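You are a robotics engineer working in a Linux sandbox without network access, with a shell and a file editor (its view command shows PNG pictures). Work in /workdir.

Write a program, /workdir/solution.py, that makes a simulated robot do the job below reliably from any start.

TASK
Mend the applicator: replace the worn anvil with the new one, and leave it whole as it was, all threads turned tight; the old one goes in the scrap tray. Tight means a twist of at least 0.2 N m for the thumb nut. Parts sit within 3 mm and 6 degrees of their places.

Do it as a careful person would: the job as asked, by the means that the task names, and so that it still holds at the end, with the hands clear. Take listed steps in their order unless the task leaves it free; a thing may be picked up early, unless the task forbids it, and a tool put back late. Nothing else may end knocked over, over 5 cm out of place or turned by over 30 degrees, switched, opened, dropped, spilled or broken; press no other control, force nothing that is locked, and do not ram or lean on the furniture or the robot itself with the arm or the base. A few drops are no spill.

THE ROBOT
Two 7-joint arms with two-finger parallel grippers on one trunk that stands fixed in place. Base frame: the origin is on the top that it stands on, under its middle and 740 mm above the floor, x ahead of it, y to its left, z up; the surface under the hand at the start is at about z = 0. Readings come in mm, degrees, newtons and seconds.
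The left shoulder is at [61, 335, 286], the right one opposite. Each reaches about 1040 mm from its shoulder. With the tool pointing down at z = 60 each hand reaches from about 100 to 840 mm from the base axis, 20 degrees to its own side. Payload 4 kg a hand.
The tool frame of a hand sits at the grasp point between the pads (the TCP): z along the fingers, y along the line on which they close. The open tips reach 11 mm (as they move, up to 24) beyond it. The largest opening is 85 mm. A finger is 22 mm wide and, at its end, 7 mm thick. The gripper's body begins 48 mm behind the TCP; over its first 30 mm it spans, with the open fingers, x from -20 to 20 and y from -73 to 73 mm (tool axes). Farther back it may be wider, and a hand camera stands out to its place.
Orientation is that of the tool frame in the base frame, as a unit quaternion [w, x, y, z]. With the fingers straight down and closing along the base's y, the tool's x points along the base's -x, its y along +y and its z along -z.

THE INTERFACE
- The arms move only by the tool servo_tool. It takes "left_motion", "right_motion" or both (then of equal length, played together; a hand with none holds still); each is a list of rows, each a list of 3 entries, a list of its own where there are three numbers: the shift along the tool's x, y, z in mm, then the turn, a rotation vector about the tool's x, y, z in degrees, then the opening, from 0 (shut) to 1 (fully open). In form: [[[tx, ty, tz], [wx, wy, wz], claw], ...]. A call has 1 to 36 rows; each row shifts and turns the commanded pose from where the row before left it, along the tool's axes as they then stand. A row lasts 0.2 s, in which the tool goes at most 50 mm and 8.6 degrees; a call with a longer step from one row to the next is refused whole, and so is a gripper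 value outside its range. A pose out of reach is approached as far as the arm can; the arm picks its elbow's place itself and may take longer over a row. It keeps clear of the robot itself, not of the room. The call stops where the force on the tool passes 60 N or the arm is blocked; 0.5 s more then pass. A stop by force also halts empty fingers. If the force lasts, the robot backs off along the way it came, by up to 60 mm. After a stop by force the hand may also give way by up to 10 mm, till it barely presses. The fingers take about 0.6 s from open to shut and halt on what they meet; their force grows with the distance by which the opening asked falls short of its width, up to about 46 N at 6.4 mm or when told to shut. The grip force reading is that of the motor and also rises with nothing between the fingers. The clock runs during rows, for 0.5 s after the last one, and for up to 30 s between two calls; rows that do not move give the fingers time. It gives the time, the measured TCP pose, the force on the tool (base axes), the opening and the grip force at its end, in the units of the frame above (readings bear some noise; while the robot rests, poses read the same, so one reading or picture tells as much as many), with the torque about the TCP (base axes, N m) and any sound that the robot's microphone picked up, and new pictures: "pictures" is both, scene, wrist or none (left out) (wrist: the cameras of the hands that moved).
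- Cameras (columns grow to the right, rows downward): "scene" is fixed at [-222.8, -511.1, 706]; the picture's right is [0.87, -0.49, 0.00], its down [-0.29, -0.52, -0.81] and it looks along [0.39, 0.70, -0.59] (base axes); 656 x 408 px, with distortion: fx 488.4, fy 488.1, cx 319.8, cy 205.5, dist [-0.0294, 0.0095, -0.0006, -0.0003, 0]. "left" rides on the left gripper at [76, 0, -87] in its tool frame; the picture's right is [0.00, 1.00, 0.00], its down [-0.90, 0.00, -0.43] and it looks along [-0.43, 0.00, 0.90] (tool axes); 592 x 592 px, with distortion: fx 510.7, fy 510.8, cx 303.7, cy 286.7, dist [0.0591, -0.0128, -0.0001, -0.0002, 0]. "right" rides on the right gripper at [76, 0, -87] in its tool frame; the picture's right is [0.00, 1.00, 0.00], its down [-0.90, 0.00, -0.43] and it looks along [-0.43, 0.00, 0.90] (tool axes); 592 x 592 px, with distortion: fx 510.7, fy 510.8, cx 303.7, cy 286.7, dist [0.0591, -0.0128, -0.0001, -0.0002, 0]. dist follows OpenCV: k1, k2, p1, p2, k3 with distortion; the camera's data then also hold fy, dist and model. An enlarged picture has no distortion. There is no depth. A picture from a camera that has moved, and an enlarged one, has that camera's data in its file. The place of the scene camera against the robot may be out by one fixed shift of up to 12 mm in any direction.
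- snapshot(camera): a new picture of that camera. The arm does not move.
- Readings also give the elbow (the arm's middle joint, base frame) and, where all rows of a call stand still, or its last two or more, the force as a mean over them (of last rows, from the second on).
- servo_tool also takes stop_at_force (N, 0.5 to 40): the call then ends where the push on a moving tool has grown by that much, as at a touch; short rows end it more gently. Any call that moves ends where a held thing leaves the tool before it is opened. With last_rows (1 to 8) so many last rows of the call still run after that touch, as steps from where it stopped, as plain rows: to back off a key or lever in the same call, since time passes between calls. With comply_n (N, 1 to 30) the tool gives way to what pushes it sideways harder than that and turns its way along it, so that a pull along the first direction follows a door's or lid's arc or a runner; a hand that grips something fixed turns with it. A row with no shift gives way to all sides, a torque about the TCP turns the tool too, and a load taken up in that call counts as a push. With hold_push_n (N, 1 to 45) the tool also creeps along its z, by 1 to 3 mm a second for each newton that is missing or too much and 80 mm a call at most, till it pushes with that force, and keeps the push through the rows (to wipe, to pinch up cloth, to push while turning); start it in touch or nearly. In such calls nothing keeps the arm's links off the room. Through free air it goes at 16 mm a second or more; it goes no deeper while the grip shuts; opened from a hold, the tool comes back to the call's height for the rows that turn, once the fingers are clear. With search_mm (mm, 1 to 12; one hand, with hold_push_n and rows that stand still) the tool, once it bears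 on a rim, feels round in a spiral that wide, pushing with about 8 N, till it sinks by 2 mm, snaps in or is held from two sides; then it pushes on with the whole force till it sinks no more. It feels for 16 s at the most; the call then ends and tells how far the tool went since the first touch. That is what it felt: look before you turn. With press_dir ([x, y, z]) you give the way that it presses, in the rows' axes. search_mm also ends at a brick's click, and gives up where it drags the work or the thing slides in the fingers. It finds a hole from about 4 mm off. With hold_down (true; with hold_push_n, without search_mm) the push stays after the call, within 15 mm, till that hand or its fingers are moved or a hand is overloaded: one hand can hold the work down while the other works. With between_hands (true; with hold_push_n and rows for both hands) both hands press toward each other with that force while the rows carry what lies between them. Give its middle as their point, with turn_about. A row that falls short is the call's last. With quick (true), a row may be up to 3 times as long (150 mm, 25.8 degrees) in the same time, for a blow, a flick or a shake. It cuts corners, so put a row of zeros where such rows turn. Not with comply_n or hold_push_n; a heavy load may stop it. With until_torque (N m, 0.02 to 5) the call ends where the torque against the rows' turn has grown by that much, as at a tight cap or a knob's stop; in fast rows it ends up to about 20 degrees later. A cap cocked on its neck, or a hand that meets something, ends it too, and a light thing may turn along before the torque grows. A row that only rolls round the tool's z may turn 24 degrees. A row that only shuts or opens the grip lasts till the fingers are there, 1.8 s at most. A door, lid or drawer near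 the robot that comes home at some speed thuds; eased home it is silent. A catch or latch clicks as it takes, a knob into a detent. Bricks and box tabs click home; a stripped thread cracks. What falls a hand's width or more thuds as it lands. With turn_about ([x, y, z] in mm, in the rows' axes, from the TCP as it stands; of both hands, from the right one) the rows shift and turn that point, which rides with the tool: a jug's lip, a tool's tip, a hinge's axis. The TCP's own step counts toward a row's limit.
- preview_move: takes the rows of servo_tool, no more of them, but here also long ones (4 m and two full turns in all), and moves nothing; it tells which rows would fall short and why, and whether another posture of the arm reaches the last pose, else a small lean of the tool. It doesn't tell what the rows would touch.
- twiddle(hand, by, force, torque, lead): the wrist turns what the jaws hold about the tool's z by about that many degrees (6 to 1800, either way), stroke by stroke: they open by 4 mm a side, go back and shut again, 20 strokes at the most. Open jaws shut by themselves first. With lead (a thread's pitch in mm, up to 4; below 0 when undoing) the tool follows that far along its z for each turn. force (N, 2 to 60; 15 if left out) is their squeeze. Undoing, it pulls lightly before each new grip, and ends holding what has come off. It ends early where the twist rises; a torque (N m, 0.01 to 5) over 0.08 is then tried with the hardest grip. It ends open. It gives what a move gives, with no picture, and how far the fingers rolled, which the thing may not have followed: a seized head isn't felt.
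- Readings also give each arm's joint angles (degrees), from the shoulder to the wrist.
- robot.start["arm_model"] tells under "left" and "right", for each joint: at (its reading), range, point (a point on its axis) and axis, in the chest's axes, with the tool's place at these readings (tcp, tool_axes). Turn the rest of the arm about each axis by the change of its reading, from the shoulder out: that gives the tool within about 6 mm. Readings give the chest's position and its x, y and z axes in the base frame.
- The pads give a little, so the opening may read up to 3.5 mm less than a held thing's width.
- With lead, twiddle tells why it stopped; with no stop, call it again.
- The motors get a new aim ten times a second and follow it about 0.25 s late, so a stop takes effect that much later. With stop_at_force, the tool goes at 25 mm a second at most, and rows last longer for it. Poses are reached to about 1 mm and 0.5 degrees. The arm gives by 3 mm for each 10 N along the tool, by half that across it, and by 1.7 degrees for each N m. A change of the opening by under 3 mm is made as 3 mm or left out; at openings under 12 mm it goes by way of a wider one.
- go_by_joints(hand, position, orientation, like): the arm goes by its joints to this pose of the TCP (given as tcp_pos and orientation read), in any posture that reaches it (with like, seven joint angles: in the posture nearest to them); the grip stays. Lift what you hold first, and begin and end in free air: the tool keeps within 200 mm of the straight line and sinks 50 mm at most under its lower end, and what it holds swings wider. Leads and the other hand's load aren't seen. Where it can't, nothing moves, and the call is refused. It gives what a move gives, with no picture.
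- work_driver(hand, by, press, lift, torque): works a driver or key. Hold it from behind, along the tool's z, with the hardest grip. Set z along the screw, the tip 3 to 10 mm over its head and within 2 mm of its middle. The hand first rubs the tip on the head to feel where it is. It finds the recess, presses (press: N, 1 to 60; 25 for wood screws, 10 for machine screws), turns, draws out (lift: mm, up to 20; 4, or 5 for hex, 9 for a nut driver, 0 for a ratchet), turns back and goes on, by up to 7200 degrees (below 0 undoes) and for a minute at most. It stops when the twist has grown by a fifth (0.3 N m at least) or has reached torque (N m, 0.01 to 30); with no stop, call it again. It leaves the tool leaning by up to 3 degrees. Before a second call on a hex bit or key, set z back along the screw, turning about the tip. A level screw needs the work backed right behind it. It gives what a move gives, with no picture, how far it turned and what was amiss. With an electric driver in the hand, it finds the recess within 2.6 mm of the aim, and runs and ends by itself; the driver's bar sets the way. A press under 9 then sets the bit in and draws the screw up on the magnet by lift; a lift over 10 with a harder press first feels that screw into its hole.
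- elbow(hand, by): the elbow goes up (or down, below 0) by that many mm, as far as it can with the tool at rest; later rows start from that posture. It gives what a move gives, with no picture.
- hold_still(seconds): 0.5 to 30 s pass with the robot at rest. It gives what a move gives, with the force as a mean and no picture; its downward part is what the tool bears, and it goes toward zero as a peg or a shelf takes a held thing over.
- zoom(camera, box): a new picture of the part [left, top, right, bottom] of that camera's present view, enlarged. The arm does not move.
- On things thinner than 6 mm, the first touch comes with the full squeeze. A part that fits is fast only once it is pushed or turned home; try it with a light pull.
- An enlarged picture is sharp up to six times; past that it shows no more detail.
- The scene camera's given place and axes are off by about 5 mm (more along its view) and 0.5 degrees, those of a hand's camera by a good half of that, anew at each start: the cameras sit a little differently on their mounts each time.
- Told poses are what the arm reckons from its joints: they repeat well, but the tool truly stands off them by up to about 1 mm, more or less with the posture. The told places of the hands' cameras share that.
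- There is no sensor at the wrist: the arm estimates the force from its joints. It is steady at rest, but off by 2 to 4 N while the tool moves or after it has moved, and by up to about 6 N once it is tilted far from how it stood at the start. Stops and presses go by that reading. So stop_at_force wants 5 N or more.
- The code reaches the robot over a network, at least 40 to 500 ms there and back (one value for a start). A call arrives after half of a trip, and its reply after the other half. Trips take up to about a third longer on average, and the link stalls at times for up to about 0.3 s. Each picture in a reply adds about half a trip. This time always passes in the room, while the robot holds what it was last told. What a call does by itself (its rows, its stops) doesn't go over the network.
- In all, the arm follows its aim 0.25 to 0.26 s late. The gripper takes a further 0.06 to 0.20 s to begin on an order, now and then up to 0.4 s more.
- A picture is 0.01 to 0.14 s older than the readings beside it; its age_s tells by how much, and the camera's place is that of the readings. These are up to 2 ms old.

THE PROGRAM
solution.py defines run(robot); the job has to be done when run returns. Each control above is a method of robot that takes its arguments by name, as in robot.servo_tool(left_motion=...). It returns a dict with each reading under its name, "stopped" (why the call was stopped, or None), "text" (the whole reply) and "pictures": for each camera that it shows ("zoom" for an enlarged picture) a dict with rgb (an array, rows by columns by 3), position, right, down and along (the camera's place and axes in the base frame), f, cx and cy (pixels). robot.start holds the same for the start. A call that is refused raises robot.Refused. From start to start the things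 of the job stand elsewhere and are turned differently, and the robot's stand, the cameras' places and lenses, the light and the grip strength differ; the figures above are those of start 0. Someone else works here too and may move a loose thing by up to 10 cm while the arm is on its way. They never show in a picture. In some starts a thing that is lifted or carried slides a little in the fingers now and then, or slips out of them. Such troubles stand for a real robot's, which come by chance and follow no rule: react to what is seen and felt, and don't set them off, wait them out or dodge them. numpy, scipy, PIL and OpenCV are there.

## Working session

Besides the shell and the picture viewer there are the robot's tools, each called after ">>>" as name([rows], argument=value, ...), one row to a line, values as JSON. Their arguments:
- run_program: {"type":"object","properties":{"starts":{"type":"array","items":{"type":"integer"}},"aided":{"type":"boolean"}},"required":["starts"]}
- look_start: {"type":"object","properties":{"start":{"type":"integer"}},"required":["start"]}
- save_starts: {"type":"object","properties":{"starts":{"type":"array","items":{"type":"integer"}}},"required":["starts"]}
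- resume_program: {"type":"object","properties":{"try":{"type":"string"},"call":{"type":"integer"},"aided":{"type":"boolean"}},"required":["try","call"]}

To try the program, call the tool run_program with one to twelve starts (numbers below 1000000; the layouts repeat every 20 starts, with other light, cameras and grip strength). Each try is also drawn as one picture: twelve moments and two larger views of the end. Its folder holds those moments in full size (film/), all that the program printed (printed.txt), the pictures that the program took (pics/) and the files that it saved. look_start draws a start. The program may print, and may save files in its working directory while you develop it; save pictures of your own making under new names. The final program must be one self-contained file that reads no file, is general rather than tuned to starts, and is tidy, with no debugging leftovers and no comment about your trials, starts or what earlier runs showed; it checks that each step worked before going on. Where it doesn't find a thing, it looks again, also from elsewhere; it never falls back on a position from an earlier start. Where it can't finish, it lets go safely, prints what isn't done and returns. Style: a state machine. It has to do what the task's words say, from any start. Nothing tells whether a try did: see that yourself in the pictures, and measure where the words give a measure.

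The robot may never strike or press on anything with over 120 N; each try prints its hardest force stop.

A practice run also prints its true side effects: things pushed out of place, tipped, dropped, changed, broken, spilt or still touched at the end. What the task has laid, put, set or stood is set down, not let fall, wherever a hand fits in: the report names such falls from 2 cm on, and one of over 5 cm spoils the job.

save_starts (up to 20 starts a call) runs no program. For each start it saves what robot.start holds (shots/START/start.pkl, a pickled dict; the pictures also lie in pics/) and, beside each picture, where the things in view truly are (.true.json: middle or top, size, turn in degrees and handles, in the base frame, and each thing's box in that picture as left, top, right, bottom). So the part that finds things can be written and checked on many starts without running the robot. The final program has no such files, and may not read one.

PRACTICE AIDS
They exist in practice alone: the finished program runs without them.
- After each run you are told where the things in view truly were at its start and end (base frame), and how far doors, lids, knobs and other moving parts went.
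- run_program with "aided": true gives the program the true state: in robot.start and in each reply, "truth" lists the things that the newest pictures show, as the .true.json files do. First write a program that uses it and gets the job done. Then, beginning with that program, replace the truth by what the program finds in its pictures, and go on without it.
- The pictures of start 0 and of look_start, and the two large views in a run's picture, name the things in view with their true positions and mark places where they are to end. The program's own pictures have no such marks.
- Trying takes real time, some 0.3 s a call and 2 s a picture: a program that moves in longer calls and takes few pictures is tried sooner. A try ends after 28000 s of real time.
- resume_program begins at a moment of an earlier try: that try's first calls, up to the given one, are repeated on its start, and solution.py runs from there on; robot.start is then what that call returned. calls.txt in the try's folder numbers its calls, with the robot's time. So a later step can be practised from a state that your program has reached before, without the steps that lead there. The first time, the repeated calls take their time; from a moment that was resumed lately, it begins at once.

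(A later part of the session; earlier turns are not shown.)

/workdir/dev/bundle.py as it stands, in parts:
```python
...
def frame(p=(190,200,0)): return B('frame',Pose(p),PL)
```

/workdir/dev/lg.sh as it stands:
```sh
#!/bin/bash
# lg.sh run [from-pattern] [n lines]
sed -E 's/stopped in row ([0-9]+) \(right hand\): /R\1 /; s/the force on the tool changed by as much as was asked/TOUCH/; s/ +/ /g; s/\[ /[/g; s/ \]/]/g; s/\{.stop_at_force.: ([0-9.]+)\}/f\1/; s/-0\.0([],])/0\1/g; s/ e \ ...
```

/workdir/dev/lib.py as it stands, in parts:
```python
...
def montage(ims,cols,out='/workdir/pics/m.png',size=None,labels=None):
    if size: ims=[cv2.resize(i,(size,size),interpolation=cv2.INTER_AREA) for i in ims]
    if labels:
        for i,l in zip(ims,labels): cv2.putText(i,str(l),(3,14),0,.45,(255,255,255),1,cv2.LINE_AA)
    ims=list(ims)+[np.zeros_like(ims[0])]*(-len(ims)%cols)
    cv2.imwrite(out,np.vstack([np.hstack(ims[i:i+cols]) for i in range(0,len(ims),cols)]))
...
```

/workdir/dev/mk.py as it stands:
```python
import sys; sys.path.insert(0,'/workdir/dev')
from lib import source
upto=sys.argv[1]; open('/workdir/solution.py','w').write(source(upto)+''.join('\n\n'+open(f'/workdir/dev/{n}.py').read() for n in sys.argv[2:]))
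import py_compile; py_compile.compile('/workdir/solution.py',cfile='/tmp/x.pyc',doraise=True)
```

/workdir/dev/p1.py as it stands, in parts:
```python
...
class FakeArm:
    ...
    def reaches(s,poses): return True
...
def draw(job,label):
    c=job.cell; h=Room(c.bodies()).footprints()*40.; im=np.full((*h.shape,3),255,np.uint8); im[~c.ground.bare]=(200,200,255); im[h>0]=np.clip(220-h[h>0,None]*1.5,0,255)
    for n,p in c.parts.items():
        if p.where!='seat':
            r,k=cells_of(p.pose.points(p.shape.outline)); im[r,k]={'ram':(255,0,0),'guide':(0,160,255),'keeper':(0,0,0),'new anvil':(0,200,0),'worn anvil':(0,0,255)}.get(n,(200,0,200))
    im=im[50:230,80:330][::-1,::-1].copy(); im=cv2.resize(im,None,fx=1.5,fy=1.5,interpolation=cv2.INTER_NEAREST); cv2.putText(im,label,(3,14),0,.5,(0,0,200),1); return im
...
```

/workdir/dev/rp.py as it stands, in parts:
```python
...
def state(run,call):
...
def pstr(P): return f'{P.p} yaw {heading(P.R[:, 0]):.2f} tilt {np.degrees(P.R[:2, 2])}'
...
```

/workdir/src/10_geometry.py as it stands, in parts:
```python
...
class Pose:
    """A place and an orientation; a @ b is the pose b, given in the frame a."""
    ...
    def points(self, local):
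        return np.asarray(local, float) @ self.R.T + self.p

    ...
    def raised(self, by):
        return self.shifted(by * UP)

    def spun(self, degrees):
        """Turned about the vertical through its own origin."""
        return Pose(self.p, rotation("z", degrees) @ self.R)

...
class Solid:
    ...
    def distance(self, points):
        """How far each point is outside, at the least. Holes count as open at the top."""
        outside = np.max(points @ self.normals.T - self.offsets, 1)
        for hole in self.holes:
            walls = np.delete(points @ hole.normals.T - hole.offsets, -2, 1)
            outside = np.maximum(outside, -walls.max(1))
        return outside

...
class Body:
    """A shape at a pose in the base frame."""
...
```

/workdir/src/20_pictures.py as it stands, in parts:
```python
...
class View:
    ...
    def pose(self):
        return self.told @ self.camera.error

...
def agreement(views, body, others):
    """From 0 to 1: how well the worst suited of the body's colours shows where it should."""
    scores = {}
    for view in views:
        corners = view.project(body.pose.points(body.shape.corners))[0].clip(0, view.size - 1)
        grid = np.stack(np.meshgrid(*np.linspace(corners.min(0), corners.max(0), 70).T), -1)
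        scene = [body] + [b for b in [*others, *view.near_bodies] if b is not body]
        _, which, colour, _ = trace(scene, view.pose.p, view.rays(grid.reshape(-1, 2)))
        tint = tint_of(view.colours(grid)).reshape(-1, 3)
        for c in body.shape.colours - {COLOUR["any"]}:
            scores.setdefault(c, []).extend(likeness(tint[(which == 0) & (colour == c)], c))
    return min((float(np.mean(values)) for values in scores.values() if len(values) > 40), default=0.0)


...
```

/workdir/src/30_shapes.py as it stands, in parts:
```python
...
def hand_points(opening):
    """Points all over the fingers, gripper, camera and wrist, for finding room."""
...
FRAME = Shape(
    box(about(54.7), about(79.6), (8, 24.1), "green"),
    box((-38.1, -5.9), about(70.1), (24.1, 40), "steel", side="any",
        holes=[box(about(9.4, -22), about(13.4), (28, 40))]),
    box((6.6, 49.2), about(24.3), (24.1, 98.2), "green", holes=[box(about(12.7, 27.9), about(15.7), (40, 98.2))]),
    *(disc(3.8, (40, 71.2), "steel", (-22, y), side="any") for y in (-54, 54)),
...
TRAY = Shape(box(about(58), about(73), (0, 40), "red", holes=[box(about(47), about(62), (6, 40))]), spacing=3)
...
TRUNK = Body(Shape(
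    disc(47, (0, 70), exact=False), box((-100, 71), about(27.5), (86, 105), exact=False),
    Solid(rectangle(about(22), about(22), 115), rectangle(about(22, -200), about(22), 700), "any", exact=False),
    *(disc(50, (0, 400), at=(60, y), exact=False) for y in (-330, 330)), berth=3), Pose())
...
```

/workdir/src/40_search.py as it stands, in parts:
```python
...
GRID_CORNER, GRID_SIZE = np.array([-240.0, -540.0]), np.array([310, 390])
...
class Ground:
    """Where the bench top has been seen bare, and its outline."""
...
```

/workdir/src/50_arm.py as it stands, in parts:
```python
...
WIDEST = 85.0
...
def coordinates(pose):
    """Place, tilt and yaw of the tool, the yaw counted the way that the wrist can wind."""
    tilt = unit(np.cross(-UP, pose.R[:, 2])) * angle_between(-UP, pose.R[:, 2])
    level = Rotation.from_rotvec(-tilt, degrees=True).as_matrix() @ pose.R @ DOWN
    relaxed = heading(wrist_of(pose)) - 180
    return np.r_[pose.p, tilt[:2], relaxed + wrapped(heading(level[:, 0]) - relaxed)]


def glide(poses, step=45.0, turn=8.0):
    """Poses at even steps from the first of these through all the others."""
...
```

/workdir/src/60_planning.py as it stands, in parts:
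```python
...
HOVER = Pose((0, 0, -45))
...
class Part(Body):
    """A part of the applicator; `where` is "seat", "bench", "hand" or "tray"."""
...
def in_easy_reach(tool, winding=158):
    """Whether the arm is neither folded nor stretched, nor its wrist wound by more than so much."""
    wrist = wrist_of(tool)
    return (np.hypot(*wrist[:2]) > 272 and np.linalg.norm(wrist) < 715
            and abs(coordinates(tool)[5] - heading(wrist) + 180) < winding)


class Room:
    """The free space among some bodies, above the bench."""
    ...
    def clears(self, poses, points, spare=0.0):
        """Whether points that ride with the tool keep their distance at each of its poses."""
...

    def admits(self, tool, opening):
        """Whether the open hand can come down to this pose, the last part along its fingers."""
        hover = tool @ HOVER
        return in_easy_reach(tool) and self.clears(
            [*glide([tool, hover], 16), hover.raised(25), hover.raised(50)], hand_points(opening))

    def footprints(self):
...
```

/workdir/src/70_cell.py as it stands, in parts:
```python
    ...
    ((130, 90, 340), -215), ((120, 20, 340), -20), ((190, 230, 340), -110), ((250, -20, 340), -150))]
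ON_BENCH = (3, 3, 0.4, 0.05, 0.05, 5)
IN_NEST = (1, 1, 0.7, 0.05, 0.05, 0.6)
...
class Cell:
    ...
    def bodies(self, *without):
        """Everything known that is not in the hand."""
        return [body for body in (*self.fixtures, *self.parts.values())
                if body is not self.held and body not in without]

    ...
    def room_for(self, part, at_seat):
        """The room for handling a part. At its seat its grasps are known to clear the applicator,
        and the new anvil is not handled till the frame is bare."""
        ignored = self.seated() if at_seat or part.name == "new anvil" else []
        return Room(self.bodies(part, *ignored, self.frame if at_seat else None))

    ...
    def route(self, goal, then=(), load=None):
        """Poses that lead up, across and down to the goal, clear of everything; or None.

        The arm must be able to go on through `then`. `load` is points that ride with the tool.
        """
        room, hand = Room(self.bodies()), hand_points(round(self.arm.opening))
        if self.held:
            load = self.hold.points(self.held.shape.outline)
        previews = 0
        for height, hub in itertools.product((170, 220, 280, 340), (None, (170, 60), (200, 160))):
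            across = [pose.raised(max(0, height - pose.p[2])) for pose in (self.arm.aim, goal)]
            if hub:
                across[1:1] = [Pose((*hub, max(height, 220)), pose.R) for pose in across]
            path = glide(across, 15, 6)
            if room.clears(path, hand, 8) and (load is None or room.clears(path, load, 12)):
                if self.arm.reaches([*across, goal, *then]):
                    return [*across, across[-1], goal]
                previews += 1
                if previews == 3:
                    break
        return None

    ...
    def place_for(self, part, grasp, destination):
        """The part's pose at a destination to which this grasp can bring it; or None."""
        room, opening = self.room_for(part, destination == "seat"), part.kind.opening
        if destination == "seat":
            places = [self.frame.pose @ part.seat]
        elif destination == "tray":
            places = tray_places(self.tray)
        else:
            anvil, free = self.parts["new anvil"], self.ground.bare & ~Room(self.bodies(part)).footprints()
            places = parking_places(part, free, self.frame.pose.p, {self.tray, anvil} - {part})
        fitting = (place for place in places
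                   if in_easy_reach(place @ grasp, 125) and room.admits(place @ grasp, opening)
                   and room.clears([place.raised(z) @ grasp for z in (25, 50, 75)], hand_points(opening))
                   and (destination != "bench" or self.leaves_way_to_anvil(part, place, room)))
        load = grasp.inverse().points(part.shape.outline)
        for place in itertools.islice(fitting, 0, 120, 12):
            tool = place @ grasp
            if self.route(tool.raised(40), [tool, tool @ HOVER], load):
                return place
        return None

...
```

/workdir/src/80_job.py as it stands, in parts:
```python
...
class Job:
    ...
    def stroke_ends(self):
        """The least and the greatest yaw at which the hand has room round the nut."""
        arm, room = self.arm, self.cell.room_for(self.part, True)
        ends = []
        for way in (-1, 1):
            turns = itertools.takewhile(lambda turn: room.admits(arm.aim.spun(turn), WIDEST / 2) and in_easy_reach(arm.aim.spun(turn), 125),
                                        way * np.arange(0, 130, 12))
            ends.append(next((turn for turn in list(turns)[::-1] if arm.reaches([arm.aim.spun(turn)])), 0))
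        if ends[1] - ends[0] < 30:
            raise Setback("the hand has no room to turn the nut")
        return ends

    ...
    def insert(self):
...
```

View /workdir/pics/m.png

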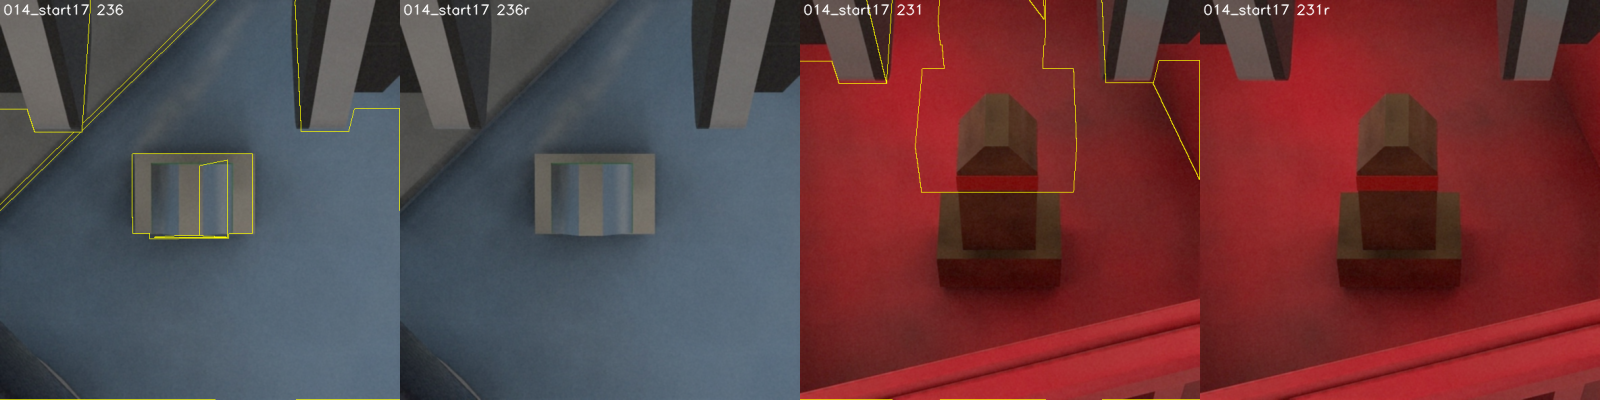

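```bash
cd /workdir/dev && export OMP_NUM_THREADS=1 && cat > p3.py <<'EOF'
import sys; sys.path.insert(0,'/workdir/dev')
from rp import *
import p1
for run,call,name in (('014_start5',109,'far nut'),('014_start7',204,'guide')):
    c=state(run,call); part=c.parts[name]; print(run,c.d['state'],pstr(c.frame.pose))
    for b in c.bodies(): print('   ',getattr(b,'name',''),pstr(b.pose))
    room=c.room_for(part,True)
    for g in part.kind.grasps:
        tool=part.pose@g
        print(coordinates(tool),'easy',in_easy_reach(tool),'admits',room.admits(tool,part.kind.opening),'route',c.route(tool@HOVER,[tool]) is not None,'place',c.place_for(part,g,'bench'))
    class J: cell=c
    cv2.imwrite(f'/tmp/{run}.png',p1.draw(J,run))
montage([cv2.imread(f'/tmp/{r}.png') for r in('014_start5','014_start7')],2)
EOF
rm -f ../pics/m.png; python p3.py
```

```text
014_start5 recover [190.66 199.26   0.8 ] yaw 0.11 tilt [-0.   -0.07]
     [0. 0. 0.] yaw 0.00 tilt [0. 0.]
     [346.32 204.18  -0.  ] yaw -12.05 tilt [0. 0.]
     [190.66 199.26   0.8 ] yaw 0.11 tilt [-0.   -0.07]
     [190.98 198.97  -0.01] yaw -0.01 tilt [-0.01  0.02]
     [ 173.47 -125.53   -1.94] yaw -0.06 tilt [-0.01 -0.03]
    keeper [168.66 199.17  40.8 ] yaw 0.11 tilt [-0.   -0.07]
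    near nut [ 71.62 205.77   0.3 ] yaw -1.13 tilt [0.01 0.  ]
    far nut [168.55 253.15  58.86] yaw 0.11 tilt [-0.   -0.07]
    guide [168.66 199.16  50.8 ] yaw 0.11 tilt [-0.   -0.07]
    ram [ 77.65 144.19   3.81] yaw 0.10 tilt [-30.41  -0.09]
    worn anvil [168.66 199.18  28.8 ] yaw 0.11 tilt [-0.   -0.07]
    new anvil [ 12.41 254.1    0.07] yaw 21.24 tilt [ 0.   -0.03]
[ 168.55  253.11   91.86    0.07   -0.   -149.89] easy True admits True route False place None
[ 168.55  253.11   91.86    0.07   -0.   -179.89] easy True admits True route False place None
[ 168.55  253.11   91.86    0.07   -0.   -119.89] easy True admits True route False place None
[ 168.55  253.11   91.86    0.07   -0.   -209.89] easy True admits True route False place None
014_start7 recover [ 89.53 151.03   0.87] yaw -0.12 tilt [ 0.08 -0.07]
     [0. 0. 0.] yaw 0.00 tilt [0. 0.]
     [240.07 243.05   0.  ] yaw 13.97 tilt [0. 0.]
     [ 89.53 151.03   0.87] yaw -0.12 tilt [ 0.08 -0.07]
     [ 89.68 151.07   0.82] yaw -0.02 tilt [ 0.   -0.02]
     [  65.73 -171.22   -0.24] yaw -0.04 tilt [-0. -0.]
    near nut [-35.88 119.69   0.56] yaw 0.47 tilt [0.01 0.  ]
    keeper [ 67.59 151.03  40.9 ] yaw -0.12 tilt [ 0.08 -0.07]
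    guide [ 67.6  151.02  50.9 ] yaw -0.12 tilt [ 0.08 -0.07]
    ram [217.78 175.55   4.39] yaw 89.11 tilt [ -0.44 -30.39]
    far nut [-36.12 180.36   0.53] yaw 0.45 tilt [0.01 0.  ]
    worn anvil [ 67.57 151.05  28.9 ] yaw -0.12 tilt [ 0.08 -0.07]
    new anvil [113.71 -33.68   0.11] yaw 160.31 tilt [0.   0.01]
[ 67.55 109.99  76.55   0.07   0.08 -90.12] easy True admits True route False place None
```

View /workdir/pics/m.png

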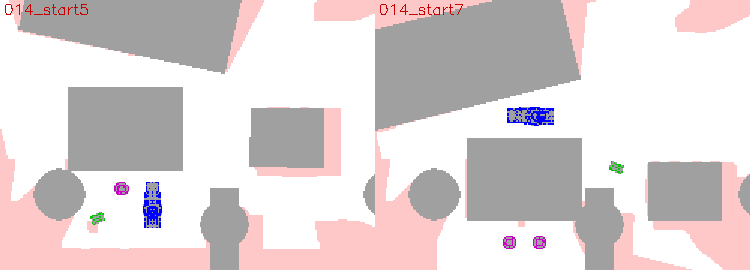

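```bash
cd /workdir/dev && export OMP_NUM_THREADS=1 && cat > p3.py <<'EOF'
import sys; sys.path.insert(0,'/workdir/dev')
from rp import *
for run,call,name in (('014_start5',109,'far nut'),('014_start7',204,'guide')):
    c=state(run,call); part=c.parts[name]; print(run,c.d['state'],coordinates(c.arm.aim),c.arm.opening)
    room=Room(c.bodies()); tool=part.pose@part.kind.grasps[0]; hand=hand_points(round(c.arm.opening))
    for h in (170,220,280,340):
        across=[p.raised(max(0,h-p.p[2])) for p in (c.arm.aim,tool@HOVER)]
        out=[]
        for p in glide(across,15,6):
            d=np.array([s.distance(p.points(hand)).min() for s in room.solids])-room.berths; out.append((int(d.argmin()),round(d.min())))
        print(h,out)
EOF
python p3.py
```

```text
014_start5 recover [  74.42  206.34   74.85   -0.83    1.45 -150.2 ] 33
170 [(4, 6), (4, 1), (4, -2), (4, -2), (4, -1), (4, 0), (4, 3), (4, 9), (4, 16)]
220 [(4, 6), (4, 1), (4, -2), (4, -2), (4, -1), (4, 0), (4, 3), (4, 9), (4, 16)]
280 [(4, 6), (4, 1), (4, -2), (4, -2), (4, -1), (4, 0), (4, 3), (4, 9), (4, 16)]
340 [(4, 6), (4, 5), (4, 2), (4, 2), (4, 4), (4, 4), (4, 5), (4, 9), (4, 16)]
014_start7 recover [ -32.63  182.57   79.1    -1.14    2.31 -149.76] 39
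170 [(4, 6), (4, 7), (4, 10), (4, 14), (4, 19), (4, 26), (4, 33), (4, 41), (8, 42), (8, 42), (8, 42)]
220 [(4, 6), (4, 7), (4, 10), (4, 14), (4, 19), (4, 26), (4, 33), (4, 41), (4, 50), (4, 59), (2, 65)]
280 [(4, 6), (4, 7), (4, 10), (4, 14), (4, 19), (4, 26), (4, 33), (4, 41), (4, 50), (4, 59), (2, 65)]
340 [(4, 8), (4, 9), (4, 12), (4, 15), (4, 20), (4, 26), (4, 34), (4, 42), (4, 50), (4, 59), (4, 67)]
```

```bash
cd /workdir && python - <<'EOF'
import re
def sub(f,a,b,n=1):
    s=open(f).read(); assert s.count(a)>=1,(f,a); open(f,'w').write(s.replace(a,b) if n==0 else s.replace(a,b,n))
sub('src/20_pictures.py','''    return min((float(np.mean(values)) for values in scores.values() if len(values) > 40), default=0.0)
''','''    enough = max(40, 0.08 * sum(map(len, scores.values())))
    return min((float(np.mean(values)) for values in scores.values() if len(values) > enough), default=0.0)
''')
sub('src/60_planning.py','''    def admits(self, tool, opening):
        """Whether the open hand can come down to this pose, the last part along its fingers."""
        hover = tool @ HOVER
        return in_easy_reach(tool) and self.clears(
            [*glide([tool, hover], 16), hover.raised(25), hover.raised(50)], hand_points(opening))
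''','''    def admits(self, tool, opening, spare=0.0):
        """Whether the open hand can come down to this pose, the last part along its fingers."""
        hover = tool @ HOVER
        return in_easy_reach(tool) and self.clears(
            [*glide([tool, hover], 16), hover.raised(25), hover.raised(50)], hand_points(opening), spare)
''')
sub('src/70_cell.py','''        for height, hub in itertools.product((170, 220, 280, 340), (None, (170, 60), (200, 160))):
''','''        for spare, height, hub in itertools.product((8, 0), (170, 220, 280, 340), (None, *HUBS)):
''')
sub('src/70_cell.py','''            if room.clears(path, hand, 8) and (load is None or room.clears(path, load, 12)):
''','''            if room.clears(path, hand, spare) and (load is None or room.clears(path, load, spare + 4)):
''')
sub('src/70_cell.py','''ON_BENCH =''','''HUBS = [(170, 60), (200, 160)]
ON_BENCH =''')
sub('src/70_cell.py','''                   if in_easy_reach(place @ grasp, 125) and room.admits(place @ grasp, opening)
''','''                   if in_easy_reach(place @ grasp, 125) and room.admits(place @ grasp, opening, spare)
''')
sub('src/70_cell.py','''        if destination == "seat":
            places = [self''','''        spare = 4 if destination == "bench" else 0
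        if destination == "seat":
            places = [self''')
sub('src/80_job.py','''            turns = itertools.takewhile(lambda turn: room.admits(arm.aim.spun(turn), WIDEST / 2) and in_easy_reach(arm.aim.spun(turn), 125),
                                        way * np.arange(0, 130, 12))
            ends.append(next((turn for turn in list(turns)[::-1] if arm.reaches([arm.aim.spun(turn)])), 0))
''','''            poses = {}
            for turn in way * np.arange(12, 130, 12):
                pose = arm.aim.spun(turn)
                if not room.admits(pose, WIDEST / 2) or not in_easy_reach(pose, 125):
                    break
                poses[turn] = [pose, pose.raised(130)]
            ends.append(next((turn for turn in reversed(poses) if arm.reaches(poses[turn])), 0))
''')
EOF
cat >> dev/dbg.py <<'EOF'
def resume(job):
    import base64
    d = pickle.loads(base64.b64decode(RESUME)); c, a = job.cell, job.arm; P = lambda t: None if t is None else Pose(*t)
    job.robot.n = d['call']; a.camera.error, a.camera.gain, a.mounts, a.aim, a.opening = P(d['error']), d['gain'], [P(d['mount'])] * 20, P(d['aim']), d['opening']
    a.lens = {**d['lens'], 'rgb': np.zeros((592, 592, 3))}
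    c.fixtures = [TRUNK] + [Body(globals()[n], P(p)) for n, p in d['fixtures']]
    for b in c.fixtures:
        if b.shape is FRAME: c.frame = b
        if b.shape is TRAY: c.tray = b
    for n, (p, w, g) in d['parts'].items(): c.parts[n] = Part(n, P(p), w); c.parts[n].grasp = P(g)
    for n, more in d.get('more', {}).items(): c.parts[n].__dict__.update(more)
    c.held = d['held'] and c.parts[d['held']]; c.hold = P(d['hold'])
    g = c.ground = Ground([]); n = GRID_SIZE.prod(); g.bare = np.unpackbits(d['bare'])[:n].reshape(GRID_SIZE) > 0; g.bench = np.unpackbits(d['bench'])[:n].reshape(GRID_SIZE)
    job.part, job.destination, job.goal = d['part'] and c.parts[d['part']], d['destination'], P(d['goal'])
    job.prepare = getattr(job, d['state']); job.run()
EOF
cd dev && export OMP_NUM_THREADS=1 && (python p1.py 20 21 22 23 24 25 26 27 28 29 > /tmp/a.txt & python p1.py 30 31 32 33 34 35 36 37 38 39 > /tmp/b.txt; wait; cat /tmp/a.txt /tmp/b.txt)
```

```text
0 3s wor>tray lean0 y-0>-90; new>seat lean15 y-158>-0
1 3s wor>tray lean0 y-0>-90; new>seat lean0 y-112>-0
2 3s wor>tray lean0 y-0>-90; new>seat lean0 y-180>-0
3 3s wor>tray lean15 y0>-120; new>seat lean0 y-194>-0
4 5s wor>tray lean0 y-0>-90; new>seat lean0 y-172>-0
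5 3s wor>tray lean0 y-0>-90; new>seat lean15 y21>-0
6 5s wor>tray lean15 y0>-120; new>bench lean0 y-163>30; new>seat lean0 y-240>-0
7 6s wor>tray lean30 y0>-150; new>seat lean0 y-199>0
8 3s wor>tray lean0 y-0>-90; new>seat lean0 y14>-0
9 3s wor>tray lean0 y-0>-90; new>seat lean0 y47>-0
10 4s wor>tray lean15 y0>-120; new>seat lean0 y-131>-0
11 3s wor>tray lean15 y0>-150; new>seat lean0 y-159>0
12 4s wor>tray lean0 y-0>-90; new>seat lean0 y21>-0
13 3s wor>tray lean15 y0>-120; new>seat lean0 y-197>-0
14 3s wor>tray lean0 y-0>-90; new>seat lean15 y63>-0
15 3s wor>tray lean15 y0>-150; new>seat lean0 y9>0
16 5s wor>tray lean15 y0>-150; new>bench lean0 y-171>-240; new>seat lean0 y30>0
17 4s wor>tray lean15 y0>-120; new>seat lean30 y46>-180
18 4s wor>tray lean0 y-0>-90; new>seat lean0 y-102>-0
19 2s wor>tray lean0 y-0>-90; new>seat lean0 y14>-0
```

```bash
cd /workdir && python dev/mk.py 99 spy dbg
```

```text
(no output)
```

>>> run_program(starts=[41,42,44,45,47,48,52,57], aided=true)

```text
start 41: the program ran to its end; ended at 535 s after 342 calls; force stops 0; side effects: none; picture: runs/015_start41/film.png
truly, at the start (base frame, mm): new anvil middle [193.0, 40.0, 22.0], turned -22.0 degrees; anvil keeper middle [168.0, 200.0, 45.0], turned -90.0 degrees; terminal guide middle [168.0, 200.0, 54.0], turned -90.0 degrees; applicator ram middle [197.0, 200.0, 92.0], turned -90.0 degrees; thumb nut middle [168.0, 254.0, 68.0], turned -90.0 degrees; thumb nut middle [168.0, 146.0, 68.0], turned -90.0 degrees; worn anvil middle [168.0, 200.0, 50.0], turned -90.0 degrees; scrap tray top [170.0, -120.0, 6.0], turned -90.0 degrees; leaflet middle [449.0, 239.0, 133.0], turned -103.0 degrees; applicator frame middle [190.0, 200.0, 53.0], turned -90.0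 degrees; scrap tray middle [170.0, -120.0, 20.0], turned -90.0 degrees
truly, at the end (base frame, mm): new anvil middle [168.0, 200.0, 50.0], turned 90.0 degrees; anvil keeper middle [168.0, 200.0, 45.0], turned -90.0 degrees; terminal guide middle [168.0, 200.0, 54.0], turned -90.0 degrees; applicator ram middle [36.0, 181.0, 32.0], turned -91.0 degrees; thumb nut middle [168.0, 254.0, 75.0], turned 60.0 degrees; thumb nut middle [194.0, 360.0, 11.0], turned -74.0 degrees; worn anvil middle [173.0, -123.0, 28.0], turned 90.0 degrees; scrap tray top [170.0, -120.0, 6.0], turned -90.0 degrees; applicator frame middle [190.0, 200.0, 53.0], turned -90.0 degrees; leaflet middle [449.0, 239.0, 133.0], turned -103.0 degrees; scrap tray middle [170.0, -120.0, 20.0], turned -90.0 degrees
release: the far nut is not where it was put

start 42: the program ran to its end; ended at 547 s after 349 calls; force stops 0; side effects: none; picture: runs/015_start42/film.png
truly, at the start (base frame, mm): new anvil middle [45.0, 119.0, 22.0], turned 90.0 degrees; anvil keeper middle [168.0, 200.0, 45.0], turned -90.0 degrees; terminal guide middle [168.0, 200.0, 54.0], turned -90.0 degrees; applicator ram middle [197.0, 200.0, 92.0], turned -90.0 degrees; thumb nut middle [168.0, 254.0, 68.0], turned -90.0 degrees; thumb nut middle [168.0, 146.0, 68.0], turned -90.0 degrees; worn anvil middle [168.0, 200.0, 50.0], turned -90.0 degrees; scrap tray top [170.0, -120.0, 6.0], turned -90.0 degrees; leaflet middle [457.0, 202.0, 133.0], turned -81.0 degrees; scrap tray middle [170.0, -120.0, 20.0], turned -90.0 degrees; applicator frame middle [190.0, 200.0, 53.0], turned -90.0 degrees
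truly, at the end (base frame, mm): new anvil middle [168.0, 200.0, 50.0], turned 90.0 degrees; anvil keeper middle [168.0, 200.0, 45.0], turned -90.0 degrees; terminal guide middle [168.0, 201.0, 54.0], turned -90.0 degrees; applicator ram middle [324.0, 147.0, 32.0], turned -165.0 degrees; thumb nut middle [168.0, 254.0, 75.0], turned 70.0 degrees; thumb nut middle [60.0, 206.0, 11.0], turned -76.0 degrees; applicator frame middle [190.0, 200.0, 53.0], turned -90.0 degrees; leaflet middle [457.0, 202.0, 133.0], turned -81.0 degrees; scrap tray middle [170.0, -120.0, 20.0], turned -90.0 degrees
release: the far nut is not where it was put

start 44: the program ran to its end; ended at 336 s after 169 calls; force stops 0; side effects: none; picture: runs/015_start44/film.png
truly, at the start (base frame, mm): new anvil middle [122.0, 26.0, 22.0], turned -82.0 degrees; terminal guide middle [168.0, 200.0, 54.0], turned -90.0 degrees; applicator ram middle [197.0, 200.0, 92.0], turned -90.0 degrees; thumb nut middle [168.0, 254.0, 68.0], turned -90.0 degrees; thumb nut middle [168.0, 146.0, 68.0], turned -90.0 degrees; worn anvil middle [168.0, 200.0, 50.0], turned -90.0 degrees; leaflet middle [445.0, 296.0, 133.0], turned -95.0 degrees; applicator frame middle [190.0, 200.0, 53.0], turned -90.0 degrees; scrap tray middle [170.0, -120.0, 20.0], turned -90.0 degrees
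truly, at the end (base frame, mm): new anvil middle [122.0, 26.0, 22.0], turned -82.0 degrees; terminal guide middle [168.0, 200.0, 54.0], turned -90.0 degrees; applicator ram middle [35.0, 182.0, 32.0], turned -91.0 degrees; thumb nut middle [181.0, 362.0, 11.0], turned -28.0 degrees; worn anvil middle [168.0, 200.0, 50.0], turned -90.0 degrees; applicator frame middle [190.0, 200.0, 53.0], turned -90.0 degrees; leaflet middle [445.0, 296.0, 133.0], turned -95.0 degrees
plan: no grasp of the guide has room

start 45: the program ran to its end; ended at 197 s after 104 calls; force stops 0; side effects: none; picture: runs/015_start45/film.png
truly, at the start (base frame, mm): new anvil middle [12.0, 255.0, 22.0], turned -69.0 degrees; anvil keeper middle [168.0, 200.0, 45.0], turned -90.0 degrees; terminal guide middle [168.0, 200.0, 54.0], turned -90.0 degrees; applicator ram middle [197.0, 200.0, 92.0], turned -90.0 degrees; thumb nut middle [168.0, 254.0, 68.0], turned -90.0 degrees; thumb nut middle [168.0, 146.0, 68.0], turned -90.0 degrees; worn anvil middle [168.0, 200.0, 50.0], turned -90.0 degrees; scrap tray top [170.0, -120.0, 6.0], turned -90.0 degrees; leaflet middle [436.0, 186.0, 133.0], turned -101.0 degrees; applicator frame middle [190.0, 200.0, 53.0], turned -90.0 degrees; scrap tray middle [170.0, -120.0, 20.0], turned -90.0 degrees
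truly, at the end (base frame, mm): new anvil middle [12.0, 255.0, 22.0], turned -69.0 degrees; anvil keeper middle [168.0, 200.0, 45.0], turned -90.0 degrees; terminal guide middle [168.0, 200.0, 54.0], turned -90.0 degrees; applicator ram middle [34.0, 132.0, 32.0], turned -91.0 degrees; thumb nut middle [168.0, 254.0, 68.0], turned -90.0 degrees; thumb nut middle [153.0, 48.0, 13.0], turned -47.0 degrees; worn anvil middle [168.0, 200.0, 50.0], turned -90.0 degrees; applicator frame middle [190.0, 200.0, 53.0], turned -90.0 degrees; scrap tray middle [170.0, -120.0, 20.0], turned -90.0 degrees; leaflet middle [436.0, 186.0, 133.0], turned -101.0 degrees
carry: stopped in row 24 (right hand): the held thing left the tool; the commanded pose is now the measured one

start 47: the program ran to its end; ended at 492 s after 289 calls; force stops 0; side effects: none; picture: runs/015_start47/film.png
truly, at the start (base frame, mm): anvil keeper middle [68.0, 150.0, 45.0], turned -90.0 degrees; terminal guide middle [68.0, 150.0, 54.0], turned -90.0 degrees; applicator ram middle [97.0, 150.0, 92.0], turned -90.0 degrees; thumb nut middle [68.0, 204.0, 68.0], turned -90.0 degrees; thumb nut middle [68.0, 96.0, 68.0], turned -90.0 degrees; worn anvil middle [68.0, 150.0, 50.0], turned -90.0 degrees; scrap tray top [70.0, -170.0, 6.0], turned -90.0 degrees; leaflet middle [332.0, 264.0, 133.0], turned -76.0 degrees; applicator frame middle [90.0, 150.0, 53.0], turned -90.0 degrees
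truly, at the end (base frame, mm): anvil keeper middle [-55.0, 334.0, 5.0], turned -44.0 degrees; terminal guide middle [204.0, -13.0, 4.0], turned -120.0 degrees; applicator ram middle [-72.0, 156.0, 32.0], turned -90.0 degrees; thumb nut middle [-37.0, 96.0, 11.0], turned 17.0 degrees; worn anvil middle [65.0, -173.0, 28.0], turned 135.0 degrees; scrap tray top [70.0, -170.0, 6.0], turned -90.0 degrees; applicator frame middle [90.0, 150.0, 53.0], turned -90.0 degrees; leaflet middle [332.0, 264.0, 133.0], turned -76.0 degrees; scrap tray middle [70.0, -170.0, 20.0], turned -90.0 degrees
approach: the keeper is not where it was

start 48: the program ran to its end; ended at 449 s after 212 calls; force stops 0; side effects: ap worn is still touched; picture: runs/015_start48/film.png
truly, at the start (base frame, mm): new anvil middle [88.0, 181.0, 22.0], turned -76.0 degrees; anvil keeper middle [168.0, 200.0, 45.0], turned -90.0 degrees; terminal guide middle [168.0, 200.0, 54.0], turned -90.0 degrees; applicator ram middle [197.0, 200.0, 92.0], turned -90.0 degrees; thumb nut middle [168.0, 254.0, 68.0], turned -90.0 degrees; thumb nut middle [168.0, 146.0, 68.0], turned -90.0 degrees; worn anvil middle [168.0, 200.0, 50.0], turned -90.0 degrees; scrap tray top [170.0, -120.0, 6.0], turned -90.0 degrees; leaflet middle [413.0, 109.0, 133.0], turned -94.0 degrees; applicator frame middle [190.0, 200.0, 53.0], turned -90.0 degrees; scrap tray middle [170.0, -120.0, 20.0], turned -90.0 degrees
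truly, at the end (base frame, mm): new anvil middle [88.0, 181.0, 22.0], turned -76.0 degrees; anvil keeper middle [168.0, 12.0, 5.0], turned 165.0 degrees; applicator ram middle [241.0, 49.0, 32.0], turned -91.0 degrees; thumb nut middle [72.0, 108.0, 11.0], turned -73.0 degrees; worn anvil middle [168.0, 200.0, 69.0], turned -90.0 degrees; scrap tray top [170.0, -120.0, 6.0], turned -90.0 degrees; applicator frame middle [190.0, 200.0, 53.0], turned -90.0 degrees; leaflet middle [413.0, 109.0, 133.0], turned -94.0 degrees; scrap tray middle [170.0, -120.0, 20.0], turned -90.0 degrees
carry: the hand cannot bring the worn anvil to the tray

start 52: the program ran to its end; ended at 589 s after 343 calls; force stops 0; side effects: ap nut0 is still touched; picture: runs/015_start52/film.png
truly, at the start (base frame, mm): new anvil middle [234.0, 23.0, 22.0], turned -69.0 degrees; anvil keeper middle [168.0, 200.0, 45.0], turned -90.0 degrees; terminal guide middle [168.0, 200.0, 54.0], turned -90.0 degrees; applicator ram middle [197.0, 200.0, 92.0], turned -90.0 degrees; thumb nut middle [168.0, 254.0, 68.0], turned -90.0 degrees; thumb nut middle [168.0, 146.0, 68.0], turned -90.0 degrees; scrap tray top [170.0, -120.0, 6.0], turned -90.0 degrees; leaflet middle [478.0, 141.0, 133.0], turned -78.0 degrees; applicator frame middle [190.0, 200.0, 53.0], turned -90.0 degrees; scrap tray middle [170.0, -120.0, 20.0], turned -90.0 degrees
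truly, at the end (base frame, mm): new anvil middle [168.0, 200.0, 50.0], turned -90.0 degrees; anvil keeper middle [168.0, 201.0, 45.0], turned -90.0 degrees; terminal guide middle [168.0, 200.0, 54.0], turned -90.0 degrees; applicator ram middle [33.0, 181.0, 32.0], turned -90.0 degrees; thumb nut middle [170.0, 254.0, 87.0], turned -39.0 degrees; thumb nut middle [312.0, 109.0, 11.0], turned -75.0 degrees; applicator frame middle [190.0, 200.0, 53.0], turned -90.0 degrees; leaflet middle [478.0, 141.0, 133.0], turned -78.0 degrees; scrap tray middle [170.0, -120.0, 20.0], turned -90.0 degrees
insert: the far nut and its seat are not both to be seen

start 57: the program ran to its end; ended at 448 s after 241 calls; force stops 0; side effects: ap anvil is still touched; picture: runs/015_start57/film.png
truly, at the start (base frame, mm): new anvil middle [98.0, 9.0, 22.0], turned 136.0 degrees; anvil keeper middle [118.0, 150.0, 45.0], turned -90.0 degrees; terminal guide middle [118.0, 150.0, 54.0], turned -90.0 degrees; applicator ram middle [147.0, 150.0, 92.0], turned -90.0 degrees; thumb nut middle [118.0, 204.0, 68.0], turned -90.0 degrees; thumb nut middle [118.0, 96.0, 68.0], turned -90.0 degrees; worn anvil middle [118.0, 150.0, 50.0], turned -90.0 degrees; scrap tray top [120.0, -170.0, 6.0], turned -90.0 degrees; leaflet middle [336.0, 191.0, 133.0], turned -85.0 degrees; applicator frame middle [140.0, 150.0, 53.0], turned -90.0 degrees; scrap tray middle [120.0, -170.0, 20.0], turned -90.0 degrees
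truly, at the end (base frame, mm): new anvil middle [113.0, 26.0, 60.0], turned 136.0 degrees; anvil keeper middle [228.0, -59.0, 5.0], turned -75.0 degrees; terminal guide middle [-38.0, 254.0, 4.0], turned -60.0 degrees; applicator ram middle [-25.0, 145.0, 32.0], turned -90.0 degrees; thumb nut middle [12.0, 85.0, 11.0], turned 68.0 degrees; thumb nut middle [168.0, -12.0, 11.0], turned -75.0 degrees; worn anvil middle [120.0, -143.0, 28.0], turned 150.0 degrees; scrap tray top [120.0, -170.0, 6.0], turned -90.0 degrees; applicator frame middle [140.0, 150.0, 53.0], turned -90.0 degrees; scrap tray middle [120.0, -170.0, 20.0], turned -90.0 degrees; leaflet middle [336.0, 191.0, 133.0], turned -85.0 degrees
lift: the new anvil is not to be seen in the hand
```

```bash
cd /workdir; bash dev/lg.sh 015_start41 "== carry new anvil" 400 | grep -v "^ TRUE\|agree" | awk '/== plan far nut -> seat/{exit} {print}' | grep -v "preview" | cut -c1-170 | head -75
```

```text
== carry new anvil -> seat (call 230, real 1476)
 #233 t420 servo21 [167.5 201.3 93.5 -0.1 -0.1 0.5] F [-0.1 1.8 -1.] Tz 0.18 w 14.1 40.0 j [68 45 -18 82 16 55 90] 
== insert new anvil -> seat (call 233, real 1489)
 #234 zoom [24, 38, 577, 591]
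 fit NEW_ANVIL sup 0.49 moved [0.11, 0.01, -0.06] [-0.04, 0.18, 0.12] -> [167.4 202.3 48.4] yaw -0.17 tilt [0.1 -0.6]
 fit ? sup 0.58 moved [0.73, -0.22, -0.41] [-0.03, 0.01, -0.02] -> [190.5 201. -0.1] yaw -0.02 tilt [0. -0.2]
 #235 t422 servo2 [168.3 200.5 88.7 -0.6 -0.1 0.9] F [0. 0.1 -0.8] Tz 0.10 w 14.1 39.7 j [68 46 -18 82 16 55 90] 
 #236 zoom [24, 37, 577, 591]
 fit NEW_ANVIL sup 0.47 moved [0.16, 0.01, -0.09] [0.08, 0.4, -0.03] -> [168.6 201.2 43.8] yaw 0.17 tilt [0.5 -0.]
 fit ? sup 0.56 moved [0.24, 0.24, 0.06] [-0.01, 0.03, -0.03] -> [190.7 201.2 -0.1] yaw -0.05 tilt [0.1 -0.2]
 #237 t423 servo2 [168.3 200.7 88.8 -0.6 -0.1 0.9] F [-0.1 0.2 -0.8] Tz 0.11 w 14.1 39.7 j [68 46 -18 82 16 55 90] 
 #238 zoom [23, 37, 577, 591]
 fit NEW_ANVIL sup 0.44 moved [0.08, 0.03, -0.08] [-0.04, 0.1, 0.16] -> [168.3 201.3 43.9] yaw 0.01 tilt [0.6 -0.1]
 fit ? sup 0.56 moved [-0.03, -0.04, -0.12] [-0.02, 0.03, 0] -> [190.7 201.1 -0.2] yaw -0.05 tilt [0.1 -0.1]
 #239 t424 servo2 [168.4 199.7 88.8 -0.5 -0.8 0.3] F [0.9 0.5 -1.7] Tz 0.13 w 14.1 40.1 j [69 46 -18 83 17 55 89] 
 #240 t426 servo4 f12 [168.2 200.5 73.6 -0.6 -0.8 0.3] F [0.4 -0.9 4.6] Tz 0.07 w 14.1 40.2 j [69 47 -18 83 17 53 89] 
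== release new anvil -> seat (call 240, real 1507)
 #241 t428 servo1 [168.1 200.3 73.5 -0.6 -0.8 0.3] F [0.5 0.3 -0.8] Tz 0.07 w 30.0 0.1 j [69 47 -18 83 17 53 88] 
 #242 t429 servo4 [168.1 200.1 115.7 -0.5 -0.8 0.3] F [1. 1.5 -0.9] Tz -0.17 w 30.0 0.2 j [68 44 -19 81 16 58 89] 
 #243 zoom [87, 84, 516, 514]
 fit ? sup 0.59 moved [-0.18, -0.37, 0.14] [0.0, 0.05, -0.01] -> [190.5 200.8 -0.] yaw -0.06 tilt [0.1 -0.2]
 fit NEW_ANVIL sup 0.45 moved [-0.22, -0.12, 0.63] [-0.11, 0.23, 0.07] -> [168.2 200.6 28.6] yaw 0.02 tilt [0.4 -0.]
== choose new anvil -> seat (call 243, real 1515)
== plan keeper -> seat (call 243, real 1515)
== approach keeper -> seat (call 245, real 1516)
 #247 t433 servo15 [309.9 -35.2 70.3 0.3 -0.2 -59.5] F [-0.7 1.9 -0.2] Tz 0.00 w 38.9 0.1 j [47 31 -4 117 4 32 67] 
 #248 zoom [33, 0, 571, 537]
 fit KEEPER sup 0.77 moved [0.14, -0.06, 0.01] [0.01, 0.01, 0.02] -> [288.9 0.7 -0.3] yaw 30.12 tilt [0. -0.]
== take keeper -> seat (call 248, real 1524)
 #249 t435 servo3 [309.4 -35.2 53.3 -0.2 0.1 -60.] F [1.1 1.1 -0.4] Tz -0.08 w 38.9 0.0 j [47 34 -4 117 4 30 67] 
 #250 t436 servo6 f12 [309.6 -35.3 25. -0.2 0.1 -59.8] F [0.9 1.3 -0.1] Tz 0.08 w 38.9 0.0 j [47 38 -3 118 5 25 66] 
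== lift keeper -> seat (call 250, real 1529)
 #251 t437 servo1 [309.7 -35.1 24.9 -0.1 0.1 -60.] F [1.4 2. -0.2] Tz 0.06 w 31.9 39.9 j [47 38 -3 118 5 25 66] 
 #252 t440 servo10 f30 [309.6 -35.3 71.1 -0.3 0. -60.] F [1.9 -1. -2.8] Tz -0.18 w 31.9 39.8 j [46 31 -4 116 4 33 66] 
 #253 zoom [0, 0, 591, 591]
 fit KEEPER sup 0.76 moved [0.0, -0.22, -0.67] [-0.02, 0.41, 0.21] -> [288.6 0.5 45.6] yaw 29.83 tilt [0.2 -0.1]
== carry keeper -> seat (call 253, real 1540)
 #256 t444 servo13 [169.4 159.4 104.2 0.2 0.2 -90.1] F [0.2 2. -1.1] Tz -0.15 w 31.9 39.6 j [76 38 -1 92 0 50 13] 
== insert keeper -> seat (call 256, real 1550)
 #257 zoom [0, 0, 591, 591]
 fit KEEPER sup 0.57 moved [0.07, 0.0, -0.21] [-0.03, 0.18, 0.02] -> [169. 200.8 79.7] yaw -0.31 tilt [0.3 -0.8]
 fit ? sup 0.56 moved [-0.77, -0.4, 0.9] [0.01, 0.02, 0.17] -> [189.7 200.4 0.9] yaw 0.11 tilt [0.2 -0.2]
 #258 t445 servo2 [169.3 159.1 100.9 -0.7 -0.1 -89.6] F [1.6 1.2 -2.1] Tz -0.25 w 31.9 40.2 j [77 39 -1 91 1 50 12] 
 #259 zoom [0, 0, 591, 591]
 fit KEEPER sup 0.56 moved [0.0, -0.01, -0.04] [-0.02, 0.06, -0.01] -> [168.3 200.5 75.6] yaw 0.21 tilt [-0.1 -0.]
 fit ? sup 0.55 moved [-0.17, 0.34, -0.14] [0.01, 0.01, 0.0] -> [189.5 200.7 0.7] yaw 0.12 tilt [0.2 -0.2]
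 #260 t446 servo2 [168.4 159.3 101.2 -0.5 0.3 -89.6] F [1.3 0.2 -1.8] Tz -0.23 w 31.9 39.7 j [77 39 -1 91 0 50 13] 
 #261 zoom [0, 0, 591, 591]
 fit KEEPER sup 0.60 moved [0.04, 0.0, -0.04] [-0.03, -0.02, 0.01] -> [167.5 200.8 76.] yaw 0.21 tilt [0.3 -0.1]
 fit ? sup 0.56 moved [0.16, 0.04, -0.04] [0.01, 0.01, 0.02] -> [189.6 200.8 0.7] yaw 0.14 tilt [0.2 -0.2]
 #262 t449 servo8 f12 [168.6 159.2 66.2 -0.7 0.2 -89.6] F [0.2 -1.5 2.6] Tz 0.06 w 31.9 39.5 j [77 42 -1 93 1 46 12] 
== release keeper -> seat (call 262, real 1569)
 #263 t450 servo1 [168.6 159.1 66.1 -1. 0.3 -89.6] F [0.9 -0.5 0.3] Tz 0.00 w 39.7 0.1 j [77 42 -1 92 1 46 12] 
 #264 t451 servo4 [169.1 159.4 108.6 -0.5 -0. -89.6] F [0.6 1.2 -0.1] Tz -0.08 w 39.7 0.0 j [76 38 -1 91 1 51 12] 
 #265 zoom [0, 0, 591, 591]
 fit ? sup 0.59 moved [0.0, 0.17, 0.18] [0.09, -0.01, -0.07] -> [189.7 201.1 0.9] yaw 0.06 tilt [0.2 -0.3]
 fit KEEPER sup 0.62 moved [-0.03, 0.11, -0.05] [0.03, 0, -0.03] -> [167.7 200.9 40.9] yaw 0.04 tilt [0.2 -0.3]
== choose keeper -> seat (call 265, real 1576)
== plan guide -> seat (call 265, real 1576)
== approach guide -> seat (call 267, real 1577)
 #269 t455 servo12 [320.1 312.9 69.7 0.1 0.1 -60.1] F [-0.5 0.6 1.2] Tz 0.03 w 39.7 0.2 j [66 67 -8 36 7 77 50] 
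 #270 zoom [35, 0, 569, 534]
 fit GUIDE sup 0.76 moved [0.11, -0.03, 0.25] [0.01, 0.0, 0] -> [299. 349.2 0.5] yaw 30.02 tilt [0. -0.]
== take guide -> seat (call 270, real 1584)
 #271 t457 servo3 [319.3 313.2 54.6 0.1 0.1 -60.1] F [1.2 1.5 0.5] Tz -0.04 w 39.7 0.0 j [66 68 -8 37 7 75 49] 
 #272 t458 servo6 f12 [319. 313.3 26. -0.1 0.1 -60.1] F [-0.2 2.5 0.5] Tz 0.10 w 39.7 0.0 j [66 70 -7 38 7 72 49] 
== lift guide -> seat (call 272, real 1590)
 #273 t460 servo1 [319.3 313.4 26.4 0.1 0.1 -60.1] F [1.1 1.8 0.4] Tz 0.10 w 31.9 39.9 j [66 70 -7 38 7 72 49] 
 #274 t462 servo10 f30 [319. 313.6 71.8 -0.1 -0.1 -60.1] F [0.5 0.9 -1.8] Tz -0.24 w 31.9 39.8 j [66 67 -8 35 7 78 49] 
 #275 zoom [0, 0, 591, 591]
 fit GUIDE sup 0.68 moved [-0.27, -0.17, 0.15] [-0.01, -0.03, 0.31] -> [298.3 349.1 45.7] yaw 29.60 tilt [0. 0.1]
== carry guide -> seat (call 275, real 1600)
 #278 t466 servo12 [169.2 158.9 105.4 0.5 0.3 -89.7] F [0.2 2.1 -2.6] Tz 0.08 w 31.9 39.9 j [75 38 -2 92 1 49 12] 
== insert guide -> seat (call 278, real 1610)
 #279 zoom [0, 0, 591, 591]
```

```bash
cd /workdir && bash dev/lg.sh 015_start41 "== insert far nut" 400 | cut -c1-200 | head -50
```

```text
== insert far nut -> seat (call 325, real 1756)
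 TRUE [73.0, 96.0, 56.0] 67.0 0 mine [72.1 96.5 55.2]
 #326 zoom [60, 109, 541, 591]
 fit NUT sup 0.76 moved [0.06, -0.07, 0.12] [0.02, 0.5, 0.05] -> [166.8 255.7 81.2] yaw 0.12 tilt [-0.2 -0.6]
 agree 0.98
 fit ? sup 0.37 moved [-0.21, -0.17, -0.42] [-0.06, -0.06, -0.41] -> [189.3 201.3 0.7] yaw -0.43 tilt [0.1 -0.4]
 #327 t511 servo2 [171.4 255. 108.8 -1. 2.5 -150.1] F [1.2 1.5 -0.5] Tz 0.04 w 25.6 39.5 j [82 50 9 67 -10 66 -42] 
 #328 zoom [60, 109, 541, 591]
 fit NUT sup 0.77 moved [-0.12, 0, 0.09] [0.02, -0.14, 0.02] -> [167.8 254.4 75.5] yaw -0.39 tilt [0.2 -0.2]
 agree 0.99
 fit ? sup 0.35 moved [-0.5, -0.25, -0.49] [-0.03, 0, -0.17] -> [188.8 201. 0.3] yaw -0.60 tilt [0.1 -0.4]
 #329 t513 servo3 f12 [170.6 255. 98.3 -1. 2.5 -150.1] F [-0.2 0.2 3.2] Tz 0.12 w 25.6 40.1 j [82 50 9 67 -10 64 -42] 
== screw_on far nut -> seat (call 329, real 1769)
 TRUE [169.0, 254.0, 87.0] 66.0 3 mine [167.9 254.4 86.]
 #331 preview right hand would fall short: row 3 (row 3: the arm would meet the other arm; short by 89.0 mm and 0.0 degrees; another posture of the arm reaches the last pose)
 #333 t515 servo8 [170.4 253.9 98. -0.1 2.3 -221.7] F [-0.3 -4. 5.4] Tz 0.15 w 25.6 39.8 j [91 51 26 70 -25 65 -104] 
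 #334 t519 servo12 [171.4 255.3 94.6 -0.7 2.4 -101.6] F [0.1 0.7 -1.] Tz -0.12 w 33.6 0.1 j [77 51 -2 68 0 63 0] 
 #335 t520 servo1 [170. 255.5 94.1 -0.7 2.4 -102.] F [-3.2 -1.6 -0.2] Tz -0.18 w 26.0 16.9 j [77 51 -2 68 0 63 0] 
 #336 t525 servo12 {'until_torque': 0.35} [170.4 253.8 93.8 -0.2 2. -222.3] F [-1.7 -3.9 -1.7] Tz 0.04 w 26.0 38.5 j [91 52 26 70 -25 65 -104] 
 #337 t528 servo12 [171.7 255.4 94.2 -0.7 2.5 -101.9] F [-0.3 2.4 0.6] Tz -0.18 w 33.2 0.0 j [77 51 -2 68 -1 63 0] 
 #338 t530 servo1 [169.9 255.5 94.4 -0.6 2.6 -101.9] F [-1.9 3.1 -1.1] Tz -0.21 w 26.5 16.7 j [77 51 -2 68 -1 63 0] 
 #339 t532 servo12 {'until_torque': 0.35} [172.3 254. 94.2 -0.6 2.2 -195.5] F [1.1 -1.8 0.4] Tz -0.01 w 25.6 2.8 j [87 51 20 69 -19 64 -82] R10 the held thing left the tool; the commanded po
== release far nut -> seat (call 339, real 1850)
 TRUE [169.0, 254.0, 87.0] 66.0 3 mine [167.9 254.4 86.]
 #340 t534 servo1 [172.3 253.9 94.2 -0.7 2.2 -195.5] F [1.7 -0.1 -1.2] Tz -0.05 w 32.8 0.1 j [87 51 20 69 -19 64 -82] 
 #341 t535 servo4 [174.3 254.7 139.4 -0.7 2.2 -195.5] F [1.7 1.9 -0.4] Tz -0.18 w 32.8 0.1 j [87 48 20 65 -18 70 -83] 
 #342 zoom [124, 120, 484, 481]
 fit ? sup 0.29 moved [0.59, 0.68, 0.31] [-0.01, -0.02, 0.16] -> [189.4 201.7 0.6] yaw -0.44 tilt [0.1 -0.3]
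 fit NUT sup 0.00 moved [0.0, 0.0, 0.0] [0.0, 0, 0.0] -> [169.1 254.2 58.4] yaw -0.44 tilt [0.1 -0.3]
 agree 0.00
!! SETBACK release the far nut is not where it was put
== recover far nut -> seat (call 342, real 1857)
 TRUE [168.0, 254.0, 75.0] 150.0 0 mine [169.1 254.2 68.8]
```

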